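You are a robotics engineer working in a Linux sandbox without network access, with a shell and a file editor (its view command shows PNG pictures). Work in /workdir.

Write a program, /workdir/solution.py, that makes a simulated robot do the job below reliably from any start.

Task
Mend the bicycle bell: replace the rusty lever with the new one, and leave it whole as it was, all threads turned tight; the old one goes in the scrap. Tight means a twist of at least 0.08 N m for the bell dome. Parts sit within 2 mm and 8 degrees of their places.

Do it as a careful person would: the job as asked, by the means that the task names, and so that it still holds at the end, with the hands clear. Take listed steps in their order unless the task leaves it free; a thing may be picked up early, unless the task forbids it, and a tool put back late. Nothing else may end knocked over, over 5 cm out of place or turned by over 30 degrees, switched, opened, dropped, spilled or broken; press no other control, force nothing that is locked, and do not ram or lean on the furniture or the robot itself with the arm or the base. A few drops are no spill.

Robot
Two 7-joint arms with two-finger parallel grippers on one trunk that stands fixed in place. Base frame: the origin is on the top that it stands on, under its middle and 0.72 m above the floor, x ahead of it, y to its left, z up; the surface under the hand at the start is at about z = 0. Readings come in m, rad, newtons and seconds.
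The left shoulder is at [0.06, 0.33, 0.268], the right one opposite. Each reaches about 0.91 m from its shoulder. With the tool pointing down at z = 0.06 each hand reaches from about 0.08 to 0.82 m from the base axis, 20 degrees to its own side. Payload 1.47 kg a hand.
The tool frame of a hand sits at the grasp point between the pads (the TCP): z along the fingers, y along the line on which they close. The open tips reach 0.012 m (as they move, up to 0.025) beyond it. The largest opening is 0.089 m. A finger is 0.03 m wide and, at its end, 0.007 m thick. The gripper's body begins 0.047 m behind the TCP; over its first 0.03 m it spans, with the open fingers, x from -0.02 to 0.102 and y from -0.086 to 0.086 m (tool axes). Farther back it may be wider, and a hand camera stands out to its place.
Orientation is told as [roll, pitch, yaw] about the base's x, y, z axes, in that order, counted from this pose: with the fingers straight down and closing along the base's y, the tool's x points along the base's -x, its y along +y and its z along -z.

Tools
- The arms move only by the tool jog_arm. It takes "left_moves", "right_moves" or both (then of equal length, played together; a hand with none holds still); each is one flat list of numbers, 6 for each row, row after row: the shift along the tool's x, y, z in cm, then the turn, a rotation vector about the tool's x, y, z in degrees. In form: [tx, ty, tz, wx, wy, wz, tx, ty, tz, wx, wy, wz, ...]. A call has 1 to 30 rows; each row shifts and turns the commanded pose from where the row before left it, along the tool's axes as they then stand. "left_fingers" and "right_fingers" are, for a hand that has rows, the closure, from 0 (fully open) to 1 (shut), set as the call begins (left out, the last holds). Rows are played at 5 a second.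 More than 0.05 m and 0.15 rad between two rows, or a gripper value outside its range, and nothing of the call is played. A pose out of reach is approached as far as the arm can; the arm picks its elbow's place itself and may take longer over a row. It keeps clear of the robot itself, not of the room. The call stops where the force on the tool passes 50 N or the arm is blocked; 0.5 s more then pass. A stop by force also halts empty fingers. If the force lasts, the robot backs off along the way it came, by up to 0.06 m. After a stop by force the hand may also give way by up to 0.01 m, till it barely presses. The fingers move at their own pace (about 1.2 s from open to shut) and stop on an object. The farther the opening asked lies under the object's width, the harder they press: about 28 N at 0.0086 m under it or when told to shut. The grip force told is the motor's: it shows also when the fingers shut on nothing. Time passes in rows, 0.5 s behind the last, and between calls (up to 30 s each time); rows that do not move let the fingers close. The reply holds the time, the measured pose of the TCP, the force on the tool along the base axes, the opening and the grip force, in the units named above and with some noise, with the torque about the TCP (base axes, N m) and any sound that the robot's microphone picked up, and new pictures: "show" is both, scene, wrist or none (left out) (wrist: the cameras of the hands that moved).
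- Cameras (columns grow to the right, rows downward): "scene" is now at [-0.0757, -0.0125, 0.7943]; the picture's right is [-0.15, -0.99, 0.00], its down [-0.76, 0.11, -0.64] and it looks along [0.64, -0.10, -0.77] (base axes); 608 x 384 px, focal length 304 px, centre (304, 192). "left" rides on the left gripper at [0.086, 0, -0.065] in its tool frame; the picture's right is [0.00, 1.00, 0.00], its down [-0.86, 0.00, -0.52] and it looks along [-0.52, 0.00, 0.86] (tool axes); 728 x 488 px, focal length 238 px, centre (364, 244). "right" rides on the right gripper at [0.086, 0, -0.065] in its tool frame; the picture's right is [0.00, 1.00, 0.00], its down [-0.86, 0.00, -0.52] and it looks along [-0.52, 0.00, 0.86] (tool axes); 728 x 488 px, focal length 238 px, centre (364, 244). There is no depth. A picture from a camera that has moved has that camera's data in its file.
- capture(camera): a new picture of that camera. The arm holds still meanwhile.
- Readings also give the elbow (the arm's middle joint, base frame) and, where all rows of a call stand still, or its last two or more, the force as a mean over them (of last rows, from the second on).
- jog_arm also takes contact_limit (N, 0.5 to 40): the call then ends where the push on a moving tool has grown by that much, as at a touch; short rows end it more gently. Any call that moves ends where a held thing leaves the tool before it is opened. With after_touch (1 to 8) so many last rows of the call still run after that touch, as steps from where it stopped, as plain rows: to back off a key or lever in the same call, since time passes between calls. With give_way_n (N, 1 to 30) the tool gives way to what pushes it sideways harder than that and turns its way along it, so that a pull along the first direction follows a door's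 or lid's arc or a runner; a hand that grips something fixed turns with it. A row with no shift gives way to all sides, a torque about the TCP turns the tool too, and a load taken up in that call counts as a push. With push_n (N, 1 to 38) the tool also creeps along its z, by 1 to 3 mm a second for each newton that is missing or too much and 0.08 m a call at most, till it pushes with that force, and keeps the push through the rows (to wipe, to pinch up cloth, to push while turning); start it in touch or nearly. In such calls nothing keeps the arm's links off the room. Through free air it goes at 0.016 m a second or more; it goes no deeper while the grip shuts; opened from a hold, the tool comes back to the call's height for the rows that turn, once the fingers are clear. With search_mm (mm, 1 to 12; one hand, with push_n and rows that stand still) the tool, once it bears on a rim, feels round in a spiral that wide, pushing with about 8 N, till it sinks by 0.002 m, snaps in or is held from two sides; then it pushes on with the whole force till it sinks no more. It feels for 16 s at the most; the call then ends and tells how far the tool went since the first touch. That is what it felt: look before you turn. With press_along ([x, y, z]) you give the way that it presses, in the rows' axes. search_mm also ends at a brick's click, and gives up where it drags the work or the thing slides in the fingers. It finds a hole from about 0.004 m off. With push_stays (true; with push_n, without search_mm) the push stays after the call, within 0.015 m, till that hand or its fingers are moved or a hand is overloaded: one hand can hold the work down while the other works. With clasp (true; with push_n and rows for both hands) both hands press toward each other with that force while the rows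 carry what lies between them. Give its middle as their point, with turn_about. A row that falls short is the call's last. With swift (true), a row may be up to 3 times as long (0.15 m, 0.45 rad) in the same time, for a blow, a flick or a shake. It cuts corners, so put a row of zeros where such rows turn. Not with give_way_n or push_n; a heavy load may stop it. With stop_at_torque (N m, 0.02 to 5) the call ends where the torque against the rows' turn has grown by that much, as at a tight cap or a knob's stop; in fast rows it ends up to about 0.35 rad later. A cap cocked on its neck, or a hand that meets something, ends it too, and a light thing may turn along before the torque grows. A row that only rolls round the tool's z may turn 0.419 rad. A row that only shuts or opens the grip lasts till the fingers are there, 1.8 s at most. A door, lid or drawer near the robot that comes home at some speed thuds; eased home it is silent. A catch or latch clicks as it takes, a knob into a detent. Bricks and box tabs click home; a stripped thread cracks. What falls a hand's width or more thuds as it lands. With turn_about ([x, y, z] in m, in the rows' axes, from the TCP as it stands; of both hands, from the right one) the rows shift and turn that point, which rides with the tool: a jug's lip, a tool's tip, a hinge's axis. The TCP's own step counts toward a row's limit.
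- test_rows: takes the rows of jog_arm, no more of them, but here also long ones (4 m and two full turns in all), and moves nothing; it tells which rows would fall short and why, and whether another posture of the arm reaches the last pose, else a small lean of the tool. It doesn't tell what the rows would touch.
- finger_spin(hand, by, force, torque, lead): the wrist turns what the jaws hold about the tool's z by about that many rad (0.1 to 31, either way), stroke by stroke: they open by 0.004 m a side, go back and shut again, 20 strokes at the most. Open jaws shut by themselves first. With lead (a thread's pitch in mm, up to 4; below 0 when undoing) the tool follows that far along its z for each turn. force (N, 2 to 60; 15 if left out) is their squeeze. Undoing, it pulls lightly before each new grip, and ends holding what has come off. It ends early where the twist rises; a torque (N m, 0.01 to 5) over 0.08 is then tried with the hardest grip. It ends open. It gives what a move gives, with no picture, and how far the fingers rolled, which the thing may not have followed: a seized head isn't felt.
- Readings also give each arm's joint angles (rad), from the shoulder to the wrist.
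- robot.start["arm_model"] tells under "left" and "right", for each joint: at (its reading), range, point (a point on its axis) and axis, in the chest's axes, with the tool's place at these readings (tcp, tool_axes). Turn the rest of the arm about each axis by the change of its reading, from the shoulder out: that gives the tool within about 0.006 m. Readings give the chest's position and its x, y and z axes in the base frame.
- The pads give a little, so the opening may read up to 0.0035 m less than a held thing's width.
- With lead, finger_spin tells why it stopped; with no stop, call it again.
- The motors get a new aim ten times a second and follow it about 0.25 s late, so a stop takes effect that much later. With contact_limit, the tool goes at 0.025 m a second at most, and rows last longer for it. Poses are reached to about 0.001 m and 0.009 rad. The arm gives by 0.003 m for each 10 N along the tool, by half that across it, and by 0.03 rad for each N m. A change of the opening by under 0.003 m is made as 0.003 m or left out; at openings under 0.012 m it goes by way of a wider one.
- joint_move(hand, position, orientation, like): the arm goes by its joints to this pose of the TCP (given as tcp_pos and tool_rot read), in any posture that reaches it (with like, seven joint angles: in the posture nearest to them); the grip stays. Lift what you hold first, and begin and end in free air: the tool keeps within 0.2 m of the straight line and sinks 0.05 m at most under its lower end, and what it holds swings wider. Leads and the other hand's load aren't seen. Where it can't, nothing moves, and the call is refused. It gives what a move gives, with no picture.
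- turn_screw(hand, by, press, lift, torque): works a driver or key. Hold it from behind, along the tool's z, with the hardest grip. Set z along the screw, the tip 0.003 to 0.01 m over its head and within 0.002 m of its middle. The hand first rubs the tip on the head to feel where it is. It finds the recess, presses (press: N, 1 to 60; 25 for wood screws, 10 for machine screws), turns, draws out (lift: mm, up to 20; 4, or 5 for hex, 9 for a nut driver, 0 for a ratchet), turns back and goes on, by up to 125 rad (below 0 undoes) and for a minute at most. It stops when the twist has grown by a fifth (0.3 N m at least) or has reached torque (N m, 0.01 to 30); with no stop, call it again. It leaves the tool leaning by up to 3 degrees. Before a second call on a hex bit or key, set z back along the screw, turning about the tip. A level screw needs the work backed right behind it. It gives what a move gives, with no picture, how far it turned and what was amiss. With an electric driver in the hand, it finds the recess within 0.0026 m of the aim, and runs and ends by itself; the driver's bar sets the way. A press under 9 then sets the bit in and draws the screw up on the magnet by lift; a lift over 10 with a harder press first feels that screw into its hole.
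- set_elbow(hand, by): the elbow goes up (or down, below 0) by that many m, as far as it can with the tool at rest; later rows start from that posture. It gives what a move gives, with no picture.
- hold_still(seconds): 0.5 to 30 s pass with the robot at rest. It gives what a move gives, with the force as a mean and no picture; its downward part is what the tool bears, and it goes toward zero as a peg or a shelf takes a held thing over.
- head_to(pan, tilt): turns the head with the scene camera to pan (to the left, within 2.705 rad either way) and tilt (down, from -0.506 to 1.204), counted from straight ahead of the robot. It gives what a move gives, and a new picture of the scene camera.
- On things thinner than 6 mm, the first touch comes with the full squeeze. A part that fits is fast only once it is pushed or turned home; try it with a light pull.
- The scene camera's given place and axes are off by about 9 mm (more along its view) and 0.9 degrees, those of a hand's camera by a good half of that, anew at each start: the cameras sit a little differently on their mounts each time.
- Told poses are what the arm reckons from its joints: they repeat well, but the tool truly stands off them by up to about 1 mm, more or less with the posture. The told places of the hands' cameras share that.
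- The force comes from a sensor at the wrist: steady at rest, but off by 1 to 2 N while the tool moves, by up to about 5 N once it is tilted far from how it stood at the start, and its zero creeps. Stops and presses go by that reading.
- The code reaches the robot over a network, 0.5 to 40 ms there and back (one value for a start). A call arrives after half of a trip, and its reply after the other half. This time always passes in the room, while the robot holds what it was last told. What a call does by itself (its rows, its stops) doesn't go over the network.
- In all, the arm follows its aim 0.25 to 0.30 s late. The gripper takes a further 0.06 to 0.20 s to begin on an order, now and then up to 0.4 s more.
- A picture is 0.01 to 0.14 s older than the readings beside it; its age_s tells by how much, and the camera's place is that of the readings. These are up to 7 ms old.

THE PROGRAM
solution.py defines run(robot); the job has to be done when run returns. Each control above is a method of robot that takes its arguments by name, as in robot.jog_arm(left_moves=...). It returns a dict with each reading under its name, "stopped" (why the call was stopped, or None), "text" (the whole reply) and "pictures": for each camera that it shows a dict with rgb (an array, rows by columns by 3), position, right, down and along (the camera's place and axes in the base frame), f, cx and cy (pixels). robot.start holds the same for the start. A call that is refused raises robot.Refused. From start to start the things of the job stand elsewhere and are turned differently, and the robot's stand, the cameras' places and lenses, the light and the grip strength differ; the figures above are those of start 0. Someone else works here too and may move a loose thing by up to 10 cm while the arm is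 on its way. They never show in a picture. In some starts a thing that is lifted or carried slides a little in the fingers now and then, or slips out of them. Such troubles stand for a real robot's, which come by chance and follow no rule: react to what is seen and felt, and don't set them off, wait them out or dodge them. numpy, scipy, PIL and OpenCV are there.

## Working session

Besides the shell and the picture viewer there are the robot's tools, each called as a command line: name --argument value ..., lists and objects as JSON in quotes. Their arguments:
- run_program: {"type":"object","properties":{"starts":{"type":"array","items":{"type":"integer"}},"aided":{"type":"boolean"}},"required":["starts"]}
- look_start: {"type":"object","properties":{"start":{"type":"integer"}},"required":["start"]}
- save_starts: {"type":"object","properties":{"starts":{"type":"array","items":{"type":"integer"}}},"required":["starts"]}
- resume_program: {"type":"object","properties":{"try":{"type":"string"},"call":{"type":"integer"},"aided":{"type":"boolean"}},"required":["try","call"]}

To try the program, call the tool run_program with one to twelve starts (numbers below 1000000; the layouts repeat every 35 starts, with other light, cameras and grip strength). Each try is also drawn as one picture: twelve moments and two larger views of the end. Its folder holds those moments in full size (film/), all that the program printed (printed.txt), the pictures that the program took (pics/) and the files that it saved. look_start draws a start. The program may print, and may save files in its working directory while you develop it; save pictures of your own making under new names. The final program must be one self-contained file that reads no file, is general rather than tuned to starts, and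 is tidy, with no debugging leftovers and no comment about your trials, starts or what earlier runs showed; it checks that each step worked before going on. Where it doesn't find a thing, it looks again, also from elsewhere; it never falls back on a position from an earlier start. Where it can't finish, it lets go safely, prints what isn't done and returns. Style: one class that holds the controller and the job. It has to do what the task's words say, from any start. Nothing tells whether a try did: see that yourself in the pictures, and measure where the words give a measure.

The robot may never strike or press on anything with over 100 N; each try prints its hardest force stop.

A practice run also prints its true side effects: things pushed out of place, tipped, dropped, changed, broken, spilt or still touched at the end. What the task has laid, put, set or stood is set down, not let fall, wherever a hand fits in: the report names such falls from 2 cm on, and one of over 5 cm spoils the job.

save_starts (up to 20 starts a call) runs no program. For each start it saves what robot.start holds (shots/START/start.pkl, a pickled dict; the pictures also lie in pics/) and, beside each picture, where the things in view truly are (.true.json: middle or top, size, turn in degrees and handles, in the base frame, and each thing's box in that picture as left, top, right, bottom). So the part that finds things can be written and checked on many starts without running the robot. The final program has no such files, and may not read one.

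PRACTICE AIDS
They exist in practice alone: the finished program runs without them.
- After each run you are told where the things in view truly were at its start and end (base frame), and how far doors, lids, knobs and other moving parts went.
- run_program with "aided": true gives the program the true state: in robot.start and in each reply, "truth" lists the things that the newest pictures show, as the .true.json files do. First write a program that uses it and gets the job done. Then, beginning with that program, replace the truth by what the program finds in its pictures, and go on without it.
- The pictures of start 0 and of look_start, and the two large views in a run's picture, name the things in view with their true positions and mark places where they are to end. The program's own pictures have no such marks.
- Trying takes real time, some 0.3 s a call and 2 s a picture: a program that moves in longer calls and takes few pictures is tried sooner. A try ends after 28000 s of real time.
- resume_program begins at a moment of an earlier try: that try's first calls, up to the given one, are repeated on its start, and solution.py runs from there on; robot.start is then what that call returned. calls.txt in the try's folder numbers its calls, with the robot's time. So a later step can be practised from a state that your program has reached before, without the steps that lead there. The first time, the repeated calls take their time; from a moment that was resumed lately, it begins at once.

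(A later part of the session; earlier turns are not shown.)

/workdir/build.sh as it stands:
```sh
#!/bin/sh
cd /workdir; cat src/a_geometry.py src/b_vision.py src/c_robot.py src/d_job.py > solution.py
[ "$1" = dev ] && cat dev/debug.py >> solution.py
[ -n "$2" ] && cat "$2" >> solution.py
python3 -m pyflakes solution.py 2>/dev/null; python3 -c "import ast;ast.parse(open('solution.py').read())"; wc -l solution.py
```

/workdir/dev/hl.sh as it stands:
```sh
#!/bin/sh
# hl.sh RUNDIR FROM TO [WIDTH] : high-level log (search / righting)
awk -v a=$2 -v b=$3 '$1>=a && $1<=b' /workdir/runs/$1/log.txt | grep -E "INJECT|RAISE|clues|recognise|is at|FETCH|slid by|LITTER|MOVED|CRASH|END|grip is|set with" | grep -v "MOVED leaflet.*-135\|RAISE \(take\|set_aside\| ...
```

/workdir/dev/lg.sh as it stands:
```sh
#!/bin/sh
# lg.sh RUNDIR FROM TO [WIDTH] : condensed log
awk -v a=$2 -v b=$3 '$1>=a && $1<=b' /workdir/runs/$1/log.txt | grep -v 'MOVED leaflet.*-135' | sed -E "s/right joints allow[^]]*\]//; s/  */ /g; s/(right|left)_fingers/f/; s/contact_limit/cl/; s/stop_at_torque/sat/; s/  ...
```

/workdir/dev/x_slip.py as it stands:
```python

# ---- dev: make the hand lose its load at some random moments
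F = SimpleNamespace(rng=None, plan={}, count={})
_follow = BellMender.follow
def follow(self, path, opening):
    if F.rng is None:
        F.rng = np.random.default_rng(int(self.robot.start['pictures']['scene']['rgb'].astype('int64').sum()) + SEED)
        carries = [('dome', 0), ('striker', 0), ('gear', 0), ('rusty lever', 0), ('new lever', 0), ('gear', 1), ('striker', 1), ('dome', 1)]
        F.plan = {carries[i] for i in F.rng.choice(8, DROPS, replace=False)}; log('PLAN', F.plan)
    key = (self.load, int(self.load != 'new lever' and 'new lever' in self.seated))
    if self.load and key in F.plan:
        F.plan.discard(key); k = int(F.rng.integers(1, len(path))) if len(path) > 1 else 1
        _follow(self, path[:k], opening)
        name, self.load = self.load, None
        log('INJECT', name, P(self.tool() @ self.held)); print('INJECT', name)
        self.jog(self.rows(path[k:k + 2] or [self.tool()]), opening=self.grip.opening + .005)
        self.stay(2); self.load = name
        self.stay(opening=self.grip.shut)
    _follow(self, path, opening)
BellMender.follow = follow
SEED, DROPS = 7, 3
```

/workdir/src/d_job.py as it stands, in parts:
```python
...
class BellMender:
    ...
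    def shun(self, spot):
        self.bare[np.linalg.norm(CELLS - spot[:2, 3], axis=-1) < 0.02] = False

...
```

```bash
cd /workdir; python3 dev/gripfate.py 092
```

```text
1035 111:t90 p0 o66 w56 SLIP>90 | 156:t90 p0 o17 w6 ok>90 | 189:t90 p0 o68 w58 ok>0 | 268:t90 p30 o66 w56 ok>90 | 304:t90 p0 o68 w58 ok>0 | 369:t0 p6 o18 w0 MISS>0 | 521:t90 p30 o66 w56 ok>0
1192 92:t90 p30 o66 w56 ok>0 | 224:t90 p30 o66 w45 MISS>90 | 254:t90 p15 o66 w45 MISS>90 | 312:t90 p15 o66 w46 MISS>90 | 342:t90 p15 o67 w46 MISS>90 | 397:t90 p15 o66 w45 MISS>0
1205 111:t90 p0 o17 w6 ok>90 | 144:t90 p0 o66 w45 MISS>90 | 171:t90 p15 o66 w56 ok>90 | 211:t90 p30 o66 w56 ok>0 | 289:t90 p30 o66 w56 ok>0 | 458:t90 p0 o66 w45 MISS>90 | 487:t90 p0 o66 w56 ok>0 | 571:t90 p30 o66 w56 ok>90 | 609:t90 p0 o68 w58 ok>0
1206 90:t143 p0 o68 w58 slid>0 | 172:t90 p0 o66 w55 slid>90 | 214:t90 p0 o67 w56 ok>90 | 255:t90 p0 o66 w55 ok>0 | 340:t90 p30 o67 w56 ok>0 | 423:t143 p15 o68 w58 ok>90 | 459:t90 p0 o68 w58 ok>90 | 493:t90 p30 o66 w56 ok>90 | 530:t90 p0 o68 w58 ok>? | 632:t90 p0 o66 w55 ok>0 | 716:t90 p0 o66 w56 ok>0
1207 89:t163 p42 o18 w7 SLIP>90 | 120:t90 p0 o25 w14 ok>90 | 155:t90 p13 o68 w57 ok>0 | 288:t163 p30 o18 w7 SLIP>136 | 318:t136 p15 o62 w9 MISS>97 | 378:t97 p0 o68 w57 slid>0 | 524:t90 p30 o66 w56 SLIP>90 | 570:t90 p15 o66 w56 SLIP>90 | 615:t90 p0 o68 w58 ok>0 | 683:t90 p30 o66 w56 ok>163 | 721:t163 p0 o18 w7 SLIP>163 | 766:t163 p15 o18 w7 ok>90 | 801:t90 p0 o67 w56 SLIP>90
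1208 45:t0 p0 o18 w7 SLIP>0
1209 92:t90 p0 o28 w14 ok>90 | 127:t90 p0 o67 w56 ok>0 | 209:t90 p0 o66 w56 ok>0 | 384:t0 p6 o18 w27 MISS>0 | 413:t0 p6 o18 w27 MISS>0 | 512:t90 p30 o66 w56 ok>0
1231 136:t163 p15 o18 w7 ok>0 | 217:t90 p15 o67 w46 MISS>90 | 246:t90 p15 o66 w45 MISS>90 | 301:t90 p15 o66 w56 SLIP>90 | 331:t90 p15 o66 w56 ok>0 | 413:t163 p42 o18 w7 ok>0
```

```bash
cd /workdir && sh dev/lg.sh 092_start1209 384 387 200 | grep -v "look v" | head -8; sh dev/hl.sh 092_start1209 340 470 140 | grep -v "clues\|recog"; grep "fit stand\|clues tray" runs/092_start1209/log.txt | tail -2 | cut -c1-170
```

```text
 384 636.4 fit new lever v73 share 0.73 (497.0 3.9 -0.1 y-114.4 t0.0) moved [-0.0 -0.2 0.0 0.0 0.0 0.2] TRUE [0.499, -0.007, 0.007] y-5.0 t0
 384 636.4 fit new lever v73 share 0.80 (497.0 3.9 -0.1 y-114.3 t0.0) moved [-0.0 -0.2 0.0 0.0 0.0 0.3] TRUE [0.499, -0.007, 0.007] y-5.0 t0
 384 636.4 -> confirm True
 384 636.4 CLOSE_ON new lever
 385 637.4 . r 1 {f: 0.8} (486.9 -17.6 60.8 y-114.5 t6.2) F [0.1 -0.5 -0.3] Tz 0.0 w17.7 
 386 639.2 . r 6 {cl: 4} (485.3 -18.7 39.1 y-113.6 t6.2) F [-0.2 2.4 -0.3] Tz 0.12 w17.7 STOP 6  
 386 639.2 RAISE close_on the fingers did not get hold of the new lever
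 386 639.2 RAISE pick the fingers did not get hold of the new lever
345 INJECT new lever (369 84 107 y-61 t25)
346 MOVED new lever [0.381,0.081,0.111] 51 25 -> [0.499,-0.007,0.007] -4 0
379 is at (497 3 -0 y-114 t0) tilt 0 mid (499 -6 6 y0 t0) False TRUE [0.499,-0.007,0.007] y-5 t0
386 RAISE close_on the fingers did not get hold of the new lever
407 is at (497 3 -0 y-114 t0) tilt 0 mid (499 -7 6 y0 t0) False TRUE [0.499,-0.007,0.007] y-5 t0
415 RAISE close_on the fingers did not get hold of the new lever
436 is at (497 3 -0 y-114 t0) tilt 0 mid (499 -6 6 y0 t0) False TRUE [0.499,-0.007,0.007] y-5 t0
436 FETCH new lever
442 MOVED new lever [0,-0.007,0.007] -5 0 -> [0.449,-0.02,0.007] -5 0
460 is at (446 -8 -0 y-114 t0) tilt 0 mid (448 -19 6 y0 t0) False TRUE [0.448,-0.02,0.007] y-5 t0
  40   67.3      clues tray 0.97(567.8 -191.9 -0.1 y120.0 t0.0) 0.43(578.7 -148.0 -0.1 y160.0 t0.0) 0.08(452.5 370.1 -0.1 y100.0 t0.0) TRUE [0.567, -0.191, 0.012] y118.0 
```

```bash
cd /workdir && cp -r src src_after_092 && sed -i 's/^SEED, DROPS = 7, 3/SEED, DROPS, CAP_CALLS = 8, 3, 1600/' dev/x_slip.py && ./build.sh dev dev/x_slip.py
```

```text
1916 solution.py
```

run_program --starts '[1210,1211,1212,1213,1214,1215,1218,1220,1221,1227,1244,1252]' --aided true

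```text
start 1210: the program ran to its end; ended at 952 s after 598 calls; force stops 0; side effects: none; picture: runs/093_start1210/film.png
truly, at the start (base frame, m): new lever middle [0.178, -0.225, 0.007], turned 97.0 degrees; bell dome middle [0.28, -0.3, 0.084], turned -90.0 degrees; rusty lever middle [0.252, -0.294, 0.073], turned -90.0 degrees; bikebell scrap top [0.29, -0.56, 0.004], turned -90.0 degrees; leaflet middle [0.537, -0.41, 0.133], turned -96.0 degrees; scrap middle [0.29, -0.56, 0.012], turned -90.0 degrees
truly, at the end (base frame, m): new lever middle [0.252, -0.294, 0.073], turned -90.0 degrees; bell dome middle [0.28, -0.3, 0.084], turned -116.0 degrees; rusty lever middle [0.288, -0.559, 0.011], turned -151.0 degrees; bikebell scrap top [0.29, -0.56, 0.004], turned -90.0 degrees; leaflet middle [0.537, -0.41, 0.133], turned -96.0 degrees; scrap middle [0.29, -0.56, 0.012], turned -90.0 degrees
INJECT dome
Mishap: the dome slipped out of the fingers.
INJECT gear
Mishap: the gear slipped out of the fingers.
INJECT striker
Mishap: the striker slipped out of the fingers.
The bell is mended and the rusty lever is in the scrap.

start 1211: the program ran to its end; ended at 986 s after 623 calls; force stops 0; side effects: none; picture: runs/093_start1211/film.png
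truly, at the start (base frame, m): new lever middle [0.263, -0.188, 0.007], turned -55.0 degrees; bell dome middle [0.28, -0.3, 0.084], turned -90.0 degrees; rusty lever middle [0.252, -0.294, 0.073], turned -90.0 degrees; bikebell scrap top [0.29, -0.56, 0.004], turned -90.0 degrees; leaflet middle [0.487, -0.326, 0.133], turned -93.0 degrees; scrap middle [0.29, -0.56, 0.012], turned -90.0 degrees
truly, at the end (base frame, m): new lever middle [0.252, -0.294, 0.073], turned -90.0 degrees; bell dome middle [0.28, -0.3, 0.084], turned 48.0 degrees; rusty lever middle [0.292, -0.56, 0.011], turned -67.0 degrees; bikebell scrap top [0.29, -0.56, 0.004], turned -90.0 degrees; leaflet middle [0.487, -0.326, 0.133], turned -93.0 degrees; scrap middle [0.29, -0.56, 0.012], turned -90.0 degrees
Mishap: the striker slipped out of the fingers.
INJECT rusty lever
Mishap: the rusty lever slipped out of the fingers.
INJECT striker
Mishap: the striker slipped out of the fingers.
INJECT dome
Mishap: the dome slipped out of the fingers.
The bell is mended and the rusty lever is in the scrap.

start 1212: the program ran to its end; ended at 1943 s after 1098 calls; force stops 0; side effects: none; picture: runs/093_start1212/film.png
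truly, at the start (base frame, m): new lever middle [0.443, -0.161, 0.007], turned -71.0 degrees; bell dome middle [0.55, -0.07, 0.084], turned 0.0 degrees; rusty lever middle [0.544, -0.098, 0.073], turned 0.0 degrees; bikebell scrap top [0.81, -0.06, 0.004], turned 0.0 degrees; leaflet middle [0.641, 0.157, 0.133], turned -2.0 degrees
truly, at the end (base frame, m): new lever middle [0.443, -0.161, 0.007], turned -71.0 degrees; double gear middle [0.42, -0.02, 0.006], turned -14.0 degrees; striker middle [0.64, -0.16, 0.009], turned -119.0 degrees; bell dome middle [0.54, -0.181, 0.013], turned -142.0 degrees; rusty lever middle [0.351, -0.108, 0.011], turned -148.0 degrees; bikebell scrap top [0.78, -0.045, 0.004], turned -3.0 degrees; leaflet middle [0.641, 0.157, 0.133], turned -2.0 degrees; scrap middle [0.78, -0.045, 0.012], turned -3.0 degrees
INJECT striker
Mishap: the striker slipped out of the fingers.
INJECT gear
Mishap: the gear slipped out of the fingers.
INJECT rusty lever
Mishap: the rusty lever slipped out of the fingers.
Mishap: the rusty lever cannot be got into the hand as is needed.
Mishap: the fingers did not get hold of the rusty lever.
Mishap: the fingers did not get hold of the rusty lever.
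Mishap: the fingers did not get hold of the rusty lever.
Mishap: the tray is not where it was.
Mishap: the fingers did not get hold of the rusty lever.
Mishap: the fingers did not get hold of the rusty lever.
Mishap: the fingers did not get hold of the rusty lever.
Mishap: the fingers did not get hold of the rusty lever.
Mishap: the fingers did not get hold of the rusty lever.
Mishap: the fingers did not get hold of the rusty lever.
Mishap: the fingers did not get hold of the rusty lever.
Mishap: the fingers did not get hold of the rusty lever.
Mishap: the fingers did not get hold of the rusty lever.
Not done: put the rusty lever in the scrap; fit the new lever; fit the gear; fit the striker; screw the dome on tight; set the new lever straight

start 1213: the program ran to its end; ended at 712 s after 458 calls; force stops 0; side effects: none; picture: runs/093_start1213/film.png
truly, at the start (base frame, m): new lever middle [0.399, 0.014, 0.007], turned 9.0 degrees; bell dome middle [0.55, -0.07, 0.084], turned 0.0 degrees; rusty lever middle [0.544, -0.098, 0.073], turned 0.0 degrees; bikebell scrap top [0.81, -0.06, 0.004], turned 0.0 degrees; leaflet middle [0.585, 0.235, 0.133], turned -13.0 degrees
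truly, at the end (base frame, m): new lever middle [0.544, -0.098, 0.073], turned 0.0 degrees; bell dome middle [0.55, -0.07, 0.084], turned 78.0 degrees; rusty lever middle [0.813, -0.059, 0.011], turned -10.0 degrees; bikebell scrap top [0.81, -0.06, 0.004], turned 0.0 degrees; scrap middle [0.81, -0.06, 0.012], turned 0.0 degrees; leaflet middle [0.585, 0.235, 0.133], turned -13.0 degrees
INJECT dome
Mishap: the dome slipped out of the fingers.
INJECT new lever
Mishap: the new lever slipped out of the fingers.
INJECT striker
Mishap: the striker slipped out of the fingers.
The bell is mended and the rusty lever is in the scrap.

start 1214: the program ran to its end; ended at 1066 s after 610 calls; force stops 13, the hardest at 70 N; side effects: none; picture: runs/093_start1214/film.png
truly, at the start (base frame, m): new lever middle [0.21, -0.127, 0.007], turned -32.0 degrees; bell dome middle [0.28, -0.3, 0.084], turned -90.0 degrees; rusty lever middle [0.252, -0.294, 0.073], turned -90.0 degrees; bikebell scrap top [0.29, -0.56, 0.004], turned -90.0 degrees; leaflet middle [0.54, -0.296, 0.133], turned -107.0 degrees; scrap middle [0.29, -0.56, 0.012], turned -90.0 degrees
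truly, at the end (base frame, m): new lever middle [0.182, -0.303, 0.007], turned -174.0 degrees; double gear middle [0.301, -0.141, 0.006], turned -54.0 degrees; striker middle [0.381, -0.201, 0.009], turned -77.0 degrees; bell dome middle [0.38, -0.299, 0.013], turned -45.0 degrees; rusty lever middle [0.29, -0.555, 0.015], turned 13.0 degrees; bikebell scrap top [0.29, -0.56, 0.004], turned -90.0 degrees; leaflet middle [0.54, -0.296, 0.133], turned -107.0 degrees; scrap middle [0.29, -0.56, 0.012], turned -90.0 degrees
INJECT rusty lever
Mishap: the rusty lever slipped out of the fingers.
INJECT new lever
Mishap: the new lever slipped out of the fingers.
Mishap: the fingers did not get hold of the new lever.
Mishap: the hand did not get to where it was sent.
Mishap: the hand did not get to where it was sent.
Mishap: the hand did not get to where it was sent.
Mishap: the hand did not get to where it was sent.
Mishap: the hand did not get to where it was sent.
Mishap: the hand did not get to where it was sent.
Mishap: the hand did not get to where it was sent.
Mishap: the hand did not get to where it was sent.
Mishap: the hand did not get to where it was sent.
Mishap: the hand did not get to where it was sent.
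Mishap: the hand did not get to where it was sent.
Mishap: the hand did not get to where it was sent.
Mishap: the hand did not get to where it was sent.
Not done: fit the new lever; fit the gear; fit the striker; screw the dome on tight; set the new lever straight

start 1215: the program ran to its end; ended at 1003 s after 636 calls; force stops 0; side effects: none; picture: runs/093_start1215/film.png
truly, at the start (base frame, m): new lever middle [0.256, -0.154, 0.007], turned 54.0 degrees; bell dome middle [0.28, -0.3, 0.084], turned -90.0 degrees; rusty lever middle [0.252, -0.294, 0.073], turned -90.0 degrees; bikebell scrap top [0.29, -0.56, 0.004], turned -90.0 degrees; scrap middle [0.29, -0.56, 0.012], turned -90.0 degrees; leaflet middle [0.531, -0.312, 0.133], turned -111.0 degrees
truly, at the end (base frame, m): new lever middle [0.252, -0.294, 0.073], turned -90.0 degrees; bell dome middle [0.28, -0.3, 0.084], turned -97.0 degrees; rusty lever middle [0.289, -0.56, 0.011], turned -151.0 degrees; bikebell scrap top [0.29, -0.56, 0.004], turned -90.0 degrees; leaflet middle [0.531, -0.312, 0.133], turned -111.0 degrees; scrap middle [0.29, -0.56, 0.012], turned -90.0 degrees
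INJECT dome
Mishap: the dome slipped out of the fingers.
INJECT striker
Mishap: the striker slipped out of the fingers.
Mishap: the striker does not come away.
INJECT new lever
Mishap: the new lever slipped out of the fingers.
Mishap: the new lever slipped out of the fingers.
The bell is mended and the rusty lever is in the scrap.

start 1218: the program ran to its end; ended at 883 s after 559 calls; force stops 0; side effects: none; picture: runs/093_start1218/film.png
truly, at the start (base frame, m): new lever middle [0.528, 0.041, 0.007], turned -2.0 degrees; bell dome middle [0.55, -0.07, 0.084], turned 0.0 degrees; rusty lever middle [0.544, -0.098, 0.073], turned 0.0 degrees; bikebell scrap top [0.81, -0.06, 0.004], turned 0.0 degrees; leaflet middle [0.644, 0.225, 0.133], turned 2.0 degrees
truly, at the end (base frame, m): new lever middle [0.544, -0.098, 0.073], turned 1.0 degrees; bell dome middle [0.55, -0.07, 0.084], turned 142.0 degrees; rusty lever middle [0.812, -0.06, 0.011], turned -9.0 degrees; bikebell scrap top [0.81, -0.06, 0.004], turned 0.0 degrees; scrap middle [0.81, -0.06, 0.012], turned 0.0 degrees; leaflet middle [0.644, 0.225, 0.133], turned 2.0 degrees
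INJECT gear
Mishap: the gear slipped out of the fingers.
INJECT new lever
Mishap: the new lever slipped out of the fingers.
Mishap: the gear slipped out of the fingers.
INJECT dome
Mishap: the dome slipped out of the fingers.
The bell is mended and the rusty lever is in the scrap.

start 1220: the program ran to its end; ended at 863 s after 582 calls; force stops 0; side effects: none; picture: runs/093_start1220/film.png
truly, at the start (base frame, m): new lever middle [0.367, -0.168, 0.007], turned 162.0 degrees; bell dome middle [0.28, -0.3, 0.084], turned -90.0 degrees; rusty lever middle [0.252, -0.294, 0.073], turned -90.0 degrees; bikebell scrap top [0.29, -0.56, 0.004], turned -90.0 degrees; scrap middle [0.29, -0.56, 0.012], turned -90.0 degrees; leaflet middle [0.558, -0.267, 0.133], turned -76.0 degrees
truly, at the end (base frame, m): new lever middle [0.252, -0.294, 0.073], turned -91.0 degrees; bell dome middle [0.28, -0.3, 0.084], turned -34.0 degrees; rusty lever middle [0.291, -0.555, 0.011], turned 133.0 degrees; bikebell scrap top [0.29, -0.56, 0.004], turned -90.0 degrees; leaflet middle [0.558, -0.267, 0.133], turned -76.0 degrees; scrap middle [0.29, -0.56, 0.012], turned -90.0 degrees
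INJECT dome
Mishap: the dome slipped out of the fingers.
INJECT rusty lever
Mishap: the rusty lever slipped out of the fingers.
INJECT dome
Mishap: the dome slipped out of the fingers.
Mishap: the dome is not where it was.
The bell is mended and the rusty lever is in the scrap.

start 1221: the program ran to its end; ended at 1160 s after 637 calls; force stops 0; side effects: none; picture: runs/093_start1221/film.png
truly, at the start (base frame, m): new lever middle [0.404, -0.084, 0.007], turned 21.0 degrees; bell dome middle [0.55, -0.07, 0.084], turned 0.0 degrees; rusty lever middle [0.544, -0.098, 0.073], turned 0.0 degrees; bikebell scrap top [0.81, -0.06, 0.004], turned 0.0 degrees; leaflet middle [0.685, 0.211, 0.133], turned -9.0 degrees
truly, at the end (base frame, m): new lever middle [0.544, -0.098, 0.073], turned 0.0 degrees; bell dome middle [0.55, -0.07, 0.084], turned 24.0 degrees; rusty lever middle [0.812, -0.059, 0.011], turned -9.0 degrees; bikebell scrap top [0.81, -0.06, 0.004], turned 0.0 degrees; scrap middle [0.81, -0.06, 0.012], turned 0.0 degrees; leaflet middle [0.685, 0.211, 0.133], turned -9.0 degrees
INJECT dome
Mishap: the dome slipped out of the fingers.
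INJECT striker
Mishap: the striker slipped out of the fingers.
INJECT gear
Mishap: the gear slipped out of the fingers.
Mishap: the fingers did not get hold of the gear.
Mishap: the gear is not where it was.
Mishap: the gear is not where it was.
Mishap: the gear is not where it was.
Mishap: the fingers did not get hold of the gear.
Mishap: the gear slipped out of the fingers.
The bell is mended and the rusty lever is in the scrap.

start 1227: the program ran to its end; ended at 1191 s after 741 calls; force stops 0; side effects: none; picture: runs/093_start1227/film.png
truly, at the start (base frame, m): new lever middle [0.538, 0.09, 0.007], turned -49.0 degrees; bell dome middle [0.509, 0.269, 0.084], turned 45.0 degrees; rusty lever middle [0.525, 0.245, 0.073], turned 45.0 degrees; bikebell scrap top [0.686, 0.46, 0.004], turned 45.0 degrees; leaflet middle [0.365, 0.476, 0.133], turned 58.0 degrees; scrap middle [0.686, 0.46, 0.012], turned 45.0 degrees
truly, at the end (base frame, m): new lever middle [0.524, 0.244, 0.073], turned 42.0 degrees; bell dome middle [0.509, 0.269, 0.084], turned -115.0 degrees; rusty lever middle [0.687, 0.459, 0.011], turned -17.0 degrees; bikebell scrap top [0.686, 0.46, 0.004], turned 45.0 degrees; leaflet middle [0.364, 0.477, 0.133], turned 58.0 degrees; scrap middle [0.686, 0.46, 0.012], turned 45.0 degrees
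INJECT rusty lever
Mishap: the rusty lever slipped out of the fingers.
INJECT gear
Mishap: the gear slipped out of the fingers.
Mishap: the striker slipped out of the fingers.
INJECT dome
Mishap: the dome slipped out of the fingers.
The bell is mended and the rusty lever is in the scrap.

start 1244: the program ran to its end; ended at 868 s after 527 calls; force stops 0; side effects: none; picture: runs/093_start1244/film.png
truly, at the start (base frame, m): new lever middle [0.457, -0.208, 0.007], turned -174.0 degrees; bell dome middle [0.55, -0.07, 0.084], turned 0.0 degrees; rusty lever middle [0.544, -0.098, 0.073], turned 0.0 degrees; bikebell scrap top [0.567, -0.191, 0.004], turned 118.0 degrees; scrap middle [0.567, -0.191, 0.012], turned 118.0 degrees; leaflet middle [0.69, 0.13, 0.133], turned -13.0 degrees
truly, at the end (base frame, m): new lever middle [0.544, -0.098, 0.073], turned -2.0 degrees; bell dome middle [0.55, -0.07, 0.084], turned -29.0 degrees; rusty lever middle [0.567, -0.191, 0.011], turned -9.0 degrees; bikebell scrap top [0.567, -0.191, 0.004], turned 118.0 degrees; scrap middle [0.567, -0.191, 0.012], turned 118.0 degrees; leaflet middle [0.69, 0.13, 0.133], turned -13.0 degrees
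INJECT striker
Mishap: the striker slipped out of the fingers.
INJECT new lever
Mishap: the new lever slipped out of the fingers.
INJECT gear
Mishap: the gear slipped out of the fingers.
The bell is mended and the rusty lever is in the scrap.

start 1252: the program ran to its end; ended at 1191 s after 715 calls; force stops 1, the hardest at 50 N; side effects: none; picture: runs/093_start1252/film.png
truly, at the start (base frame, m): new lever middle [0.551, -0.063, 0.007], turned 119.0 degrees; bell dome middle [0.438, 0.127, 0.084], turned 45.0 degrees; rusty lever middle [0.454, 0.104, 0.073], turned 45.0 degrees; bikebell scrap top [0.615, 0.318, 0.004], turned 45.0 degrees; leaflet middle [0.212, 0.237, 0.133], turned 43.0 degrees; scrap middle [0.615, 0.318, 0.012], turned 45.0 degrees
truly, at the end (base frame, m): new lever middle [0.454, 0.104, 0.073], turned 45.0 degrees; bell dome middle [0.438, 0.127, 0.084], turned 97.0 degrees; rusty lever middle [0.615, 0.318, 0.011], turned 86.0 degrees; bikebell scrap top [0.615, 0.318, 0.004], turned 45.0 degrees; leaflet middle [0.227, 0.227, 0.133], turned 46.0 degrees; scrap middle [0.615, 0.318, 0.012], turned 45.0 degrees
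INJECT dome
Mishap: the dome slipped out of the fingers.
INJECT striker
Mishap: the striker slipped out of the fingers.
INJECT striker
Mishap: the striker slipped out of the fingers.
The bell is mended and the rusty lever is in the scrap.
```

```bash
cd /workdir && ls && wc -l src/*.py && ls runs 2>/dev/null | tail -15; cat dev/hl.sh dev/lg.sh
```

```text
build.sh
dev
pics
runs
shots
solution.py
src
src_after_076
src_after_084
src_after_092
src_before_drag
src_before_flip
src_before_glare
src_before_roll
start0
view
  226 src/a_geometry.py
  280 src/b_vision.py
  330 src/c_robot.py
  930 src/d_job.py
 1766 total
092_start1208
092_start1209
092_start1231
093_start1210
093_start1211
093_start1212
093_start1213
093_start1214
093_start1215
093_start1218
093_start1220
093_start1221
093_start1227
093_start1244
093_start1252
#!/bin/sh
# hl.sh RUNDIR FROM TO [WIDTH] : high-level log (search / righting)
awk -v a=$2 -v b=$3 '$1>=a && $1<=b' /workdir/runs/$1/log.txt | grep -E "INJECT|RAISE|clues|recognise|is at|FETCH|slid by|LITTER|MOVED|CRASH|END|grip is|set with" | grep -v "MOVED leaflet.*-135\|RAISE \(take\|set_aside\|install\|scrap\|screw_down\|lay_down\|pick\|fetch\) " | sed -E "s/  */ /g; s/^ ?([0-9]+) [0-9.]+/\1/; s/\.[0-9]\b//g; s/, /,/g" | cut -c1-${4:-150}
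#!/bin/sh
# lg.sh RUNDIR FROM TO [WIDTH] : condensed log
awk -v a=$2 -v b=$3 '$1>=a && $1<=b' /workdir/runs/$1/log.txt | grep -v 'MOVED leaflet.*-135' | sed -E "s/right joints allow[^]]*\]//; s/  */ /g; s/(right|left)_fingers/f/; s/contact_limit/cl/; s/stop_at_torque/sat/; s/ jog_a//; s/'//g; s/stopped in row/STOP/; s/\((right|left) hand\)//; s/: F changed by as much.*got//; s/ el -?[0-9]+ / /; s/\[ /[/; s/ \]/]/" | cut -c1-${4:-170}
```

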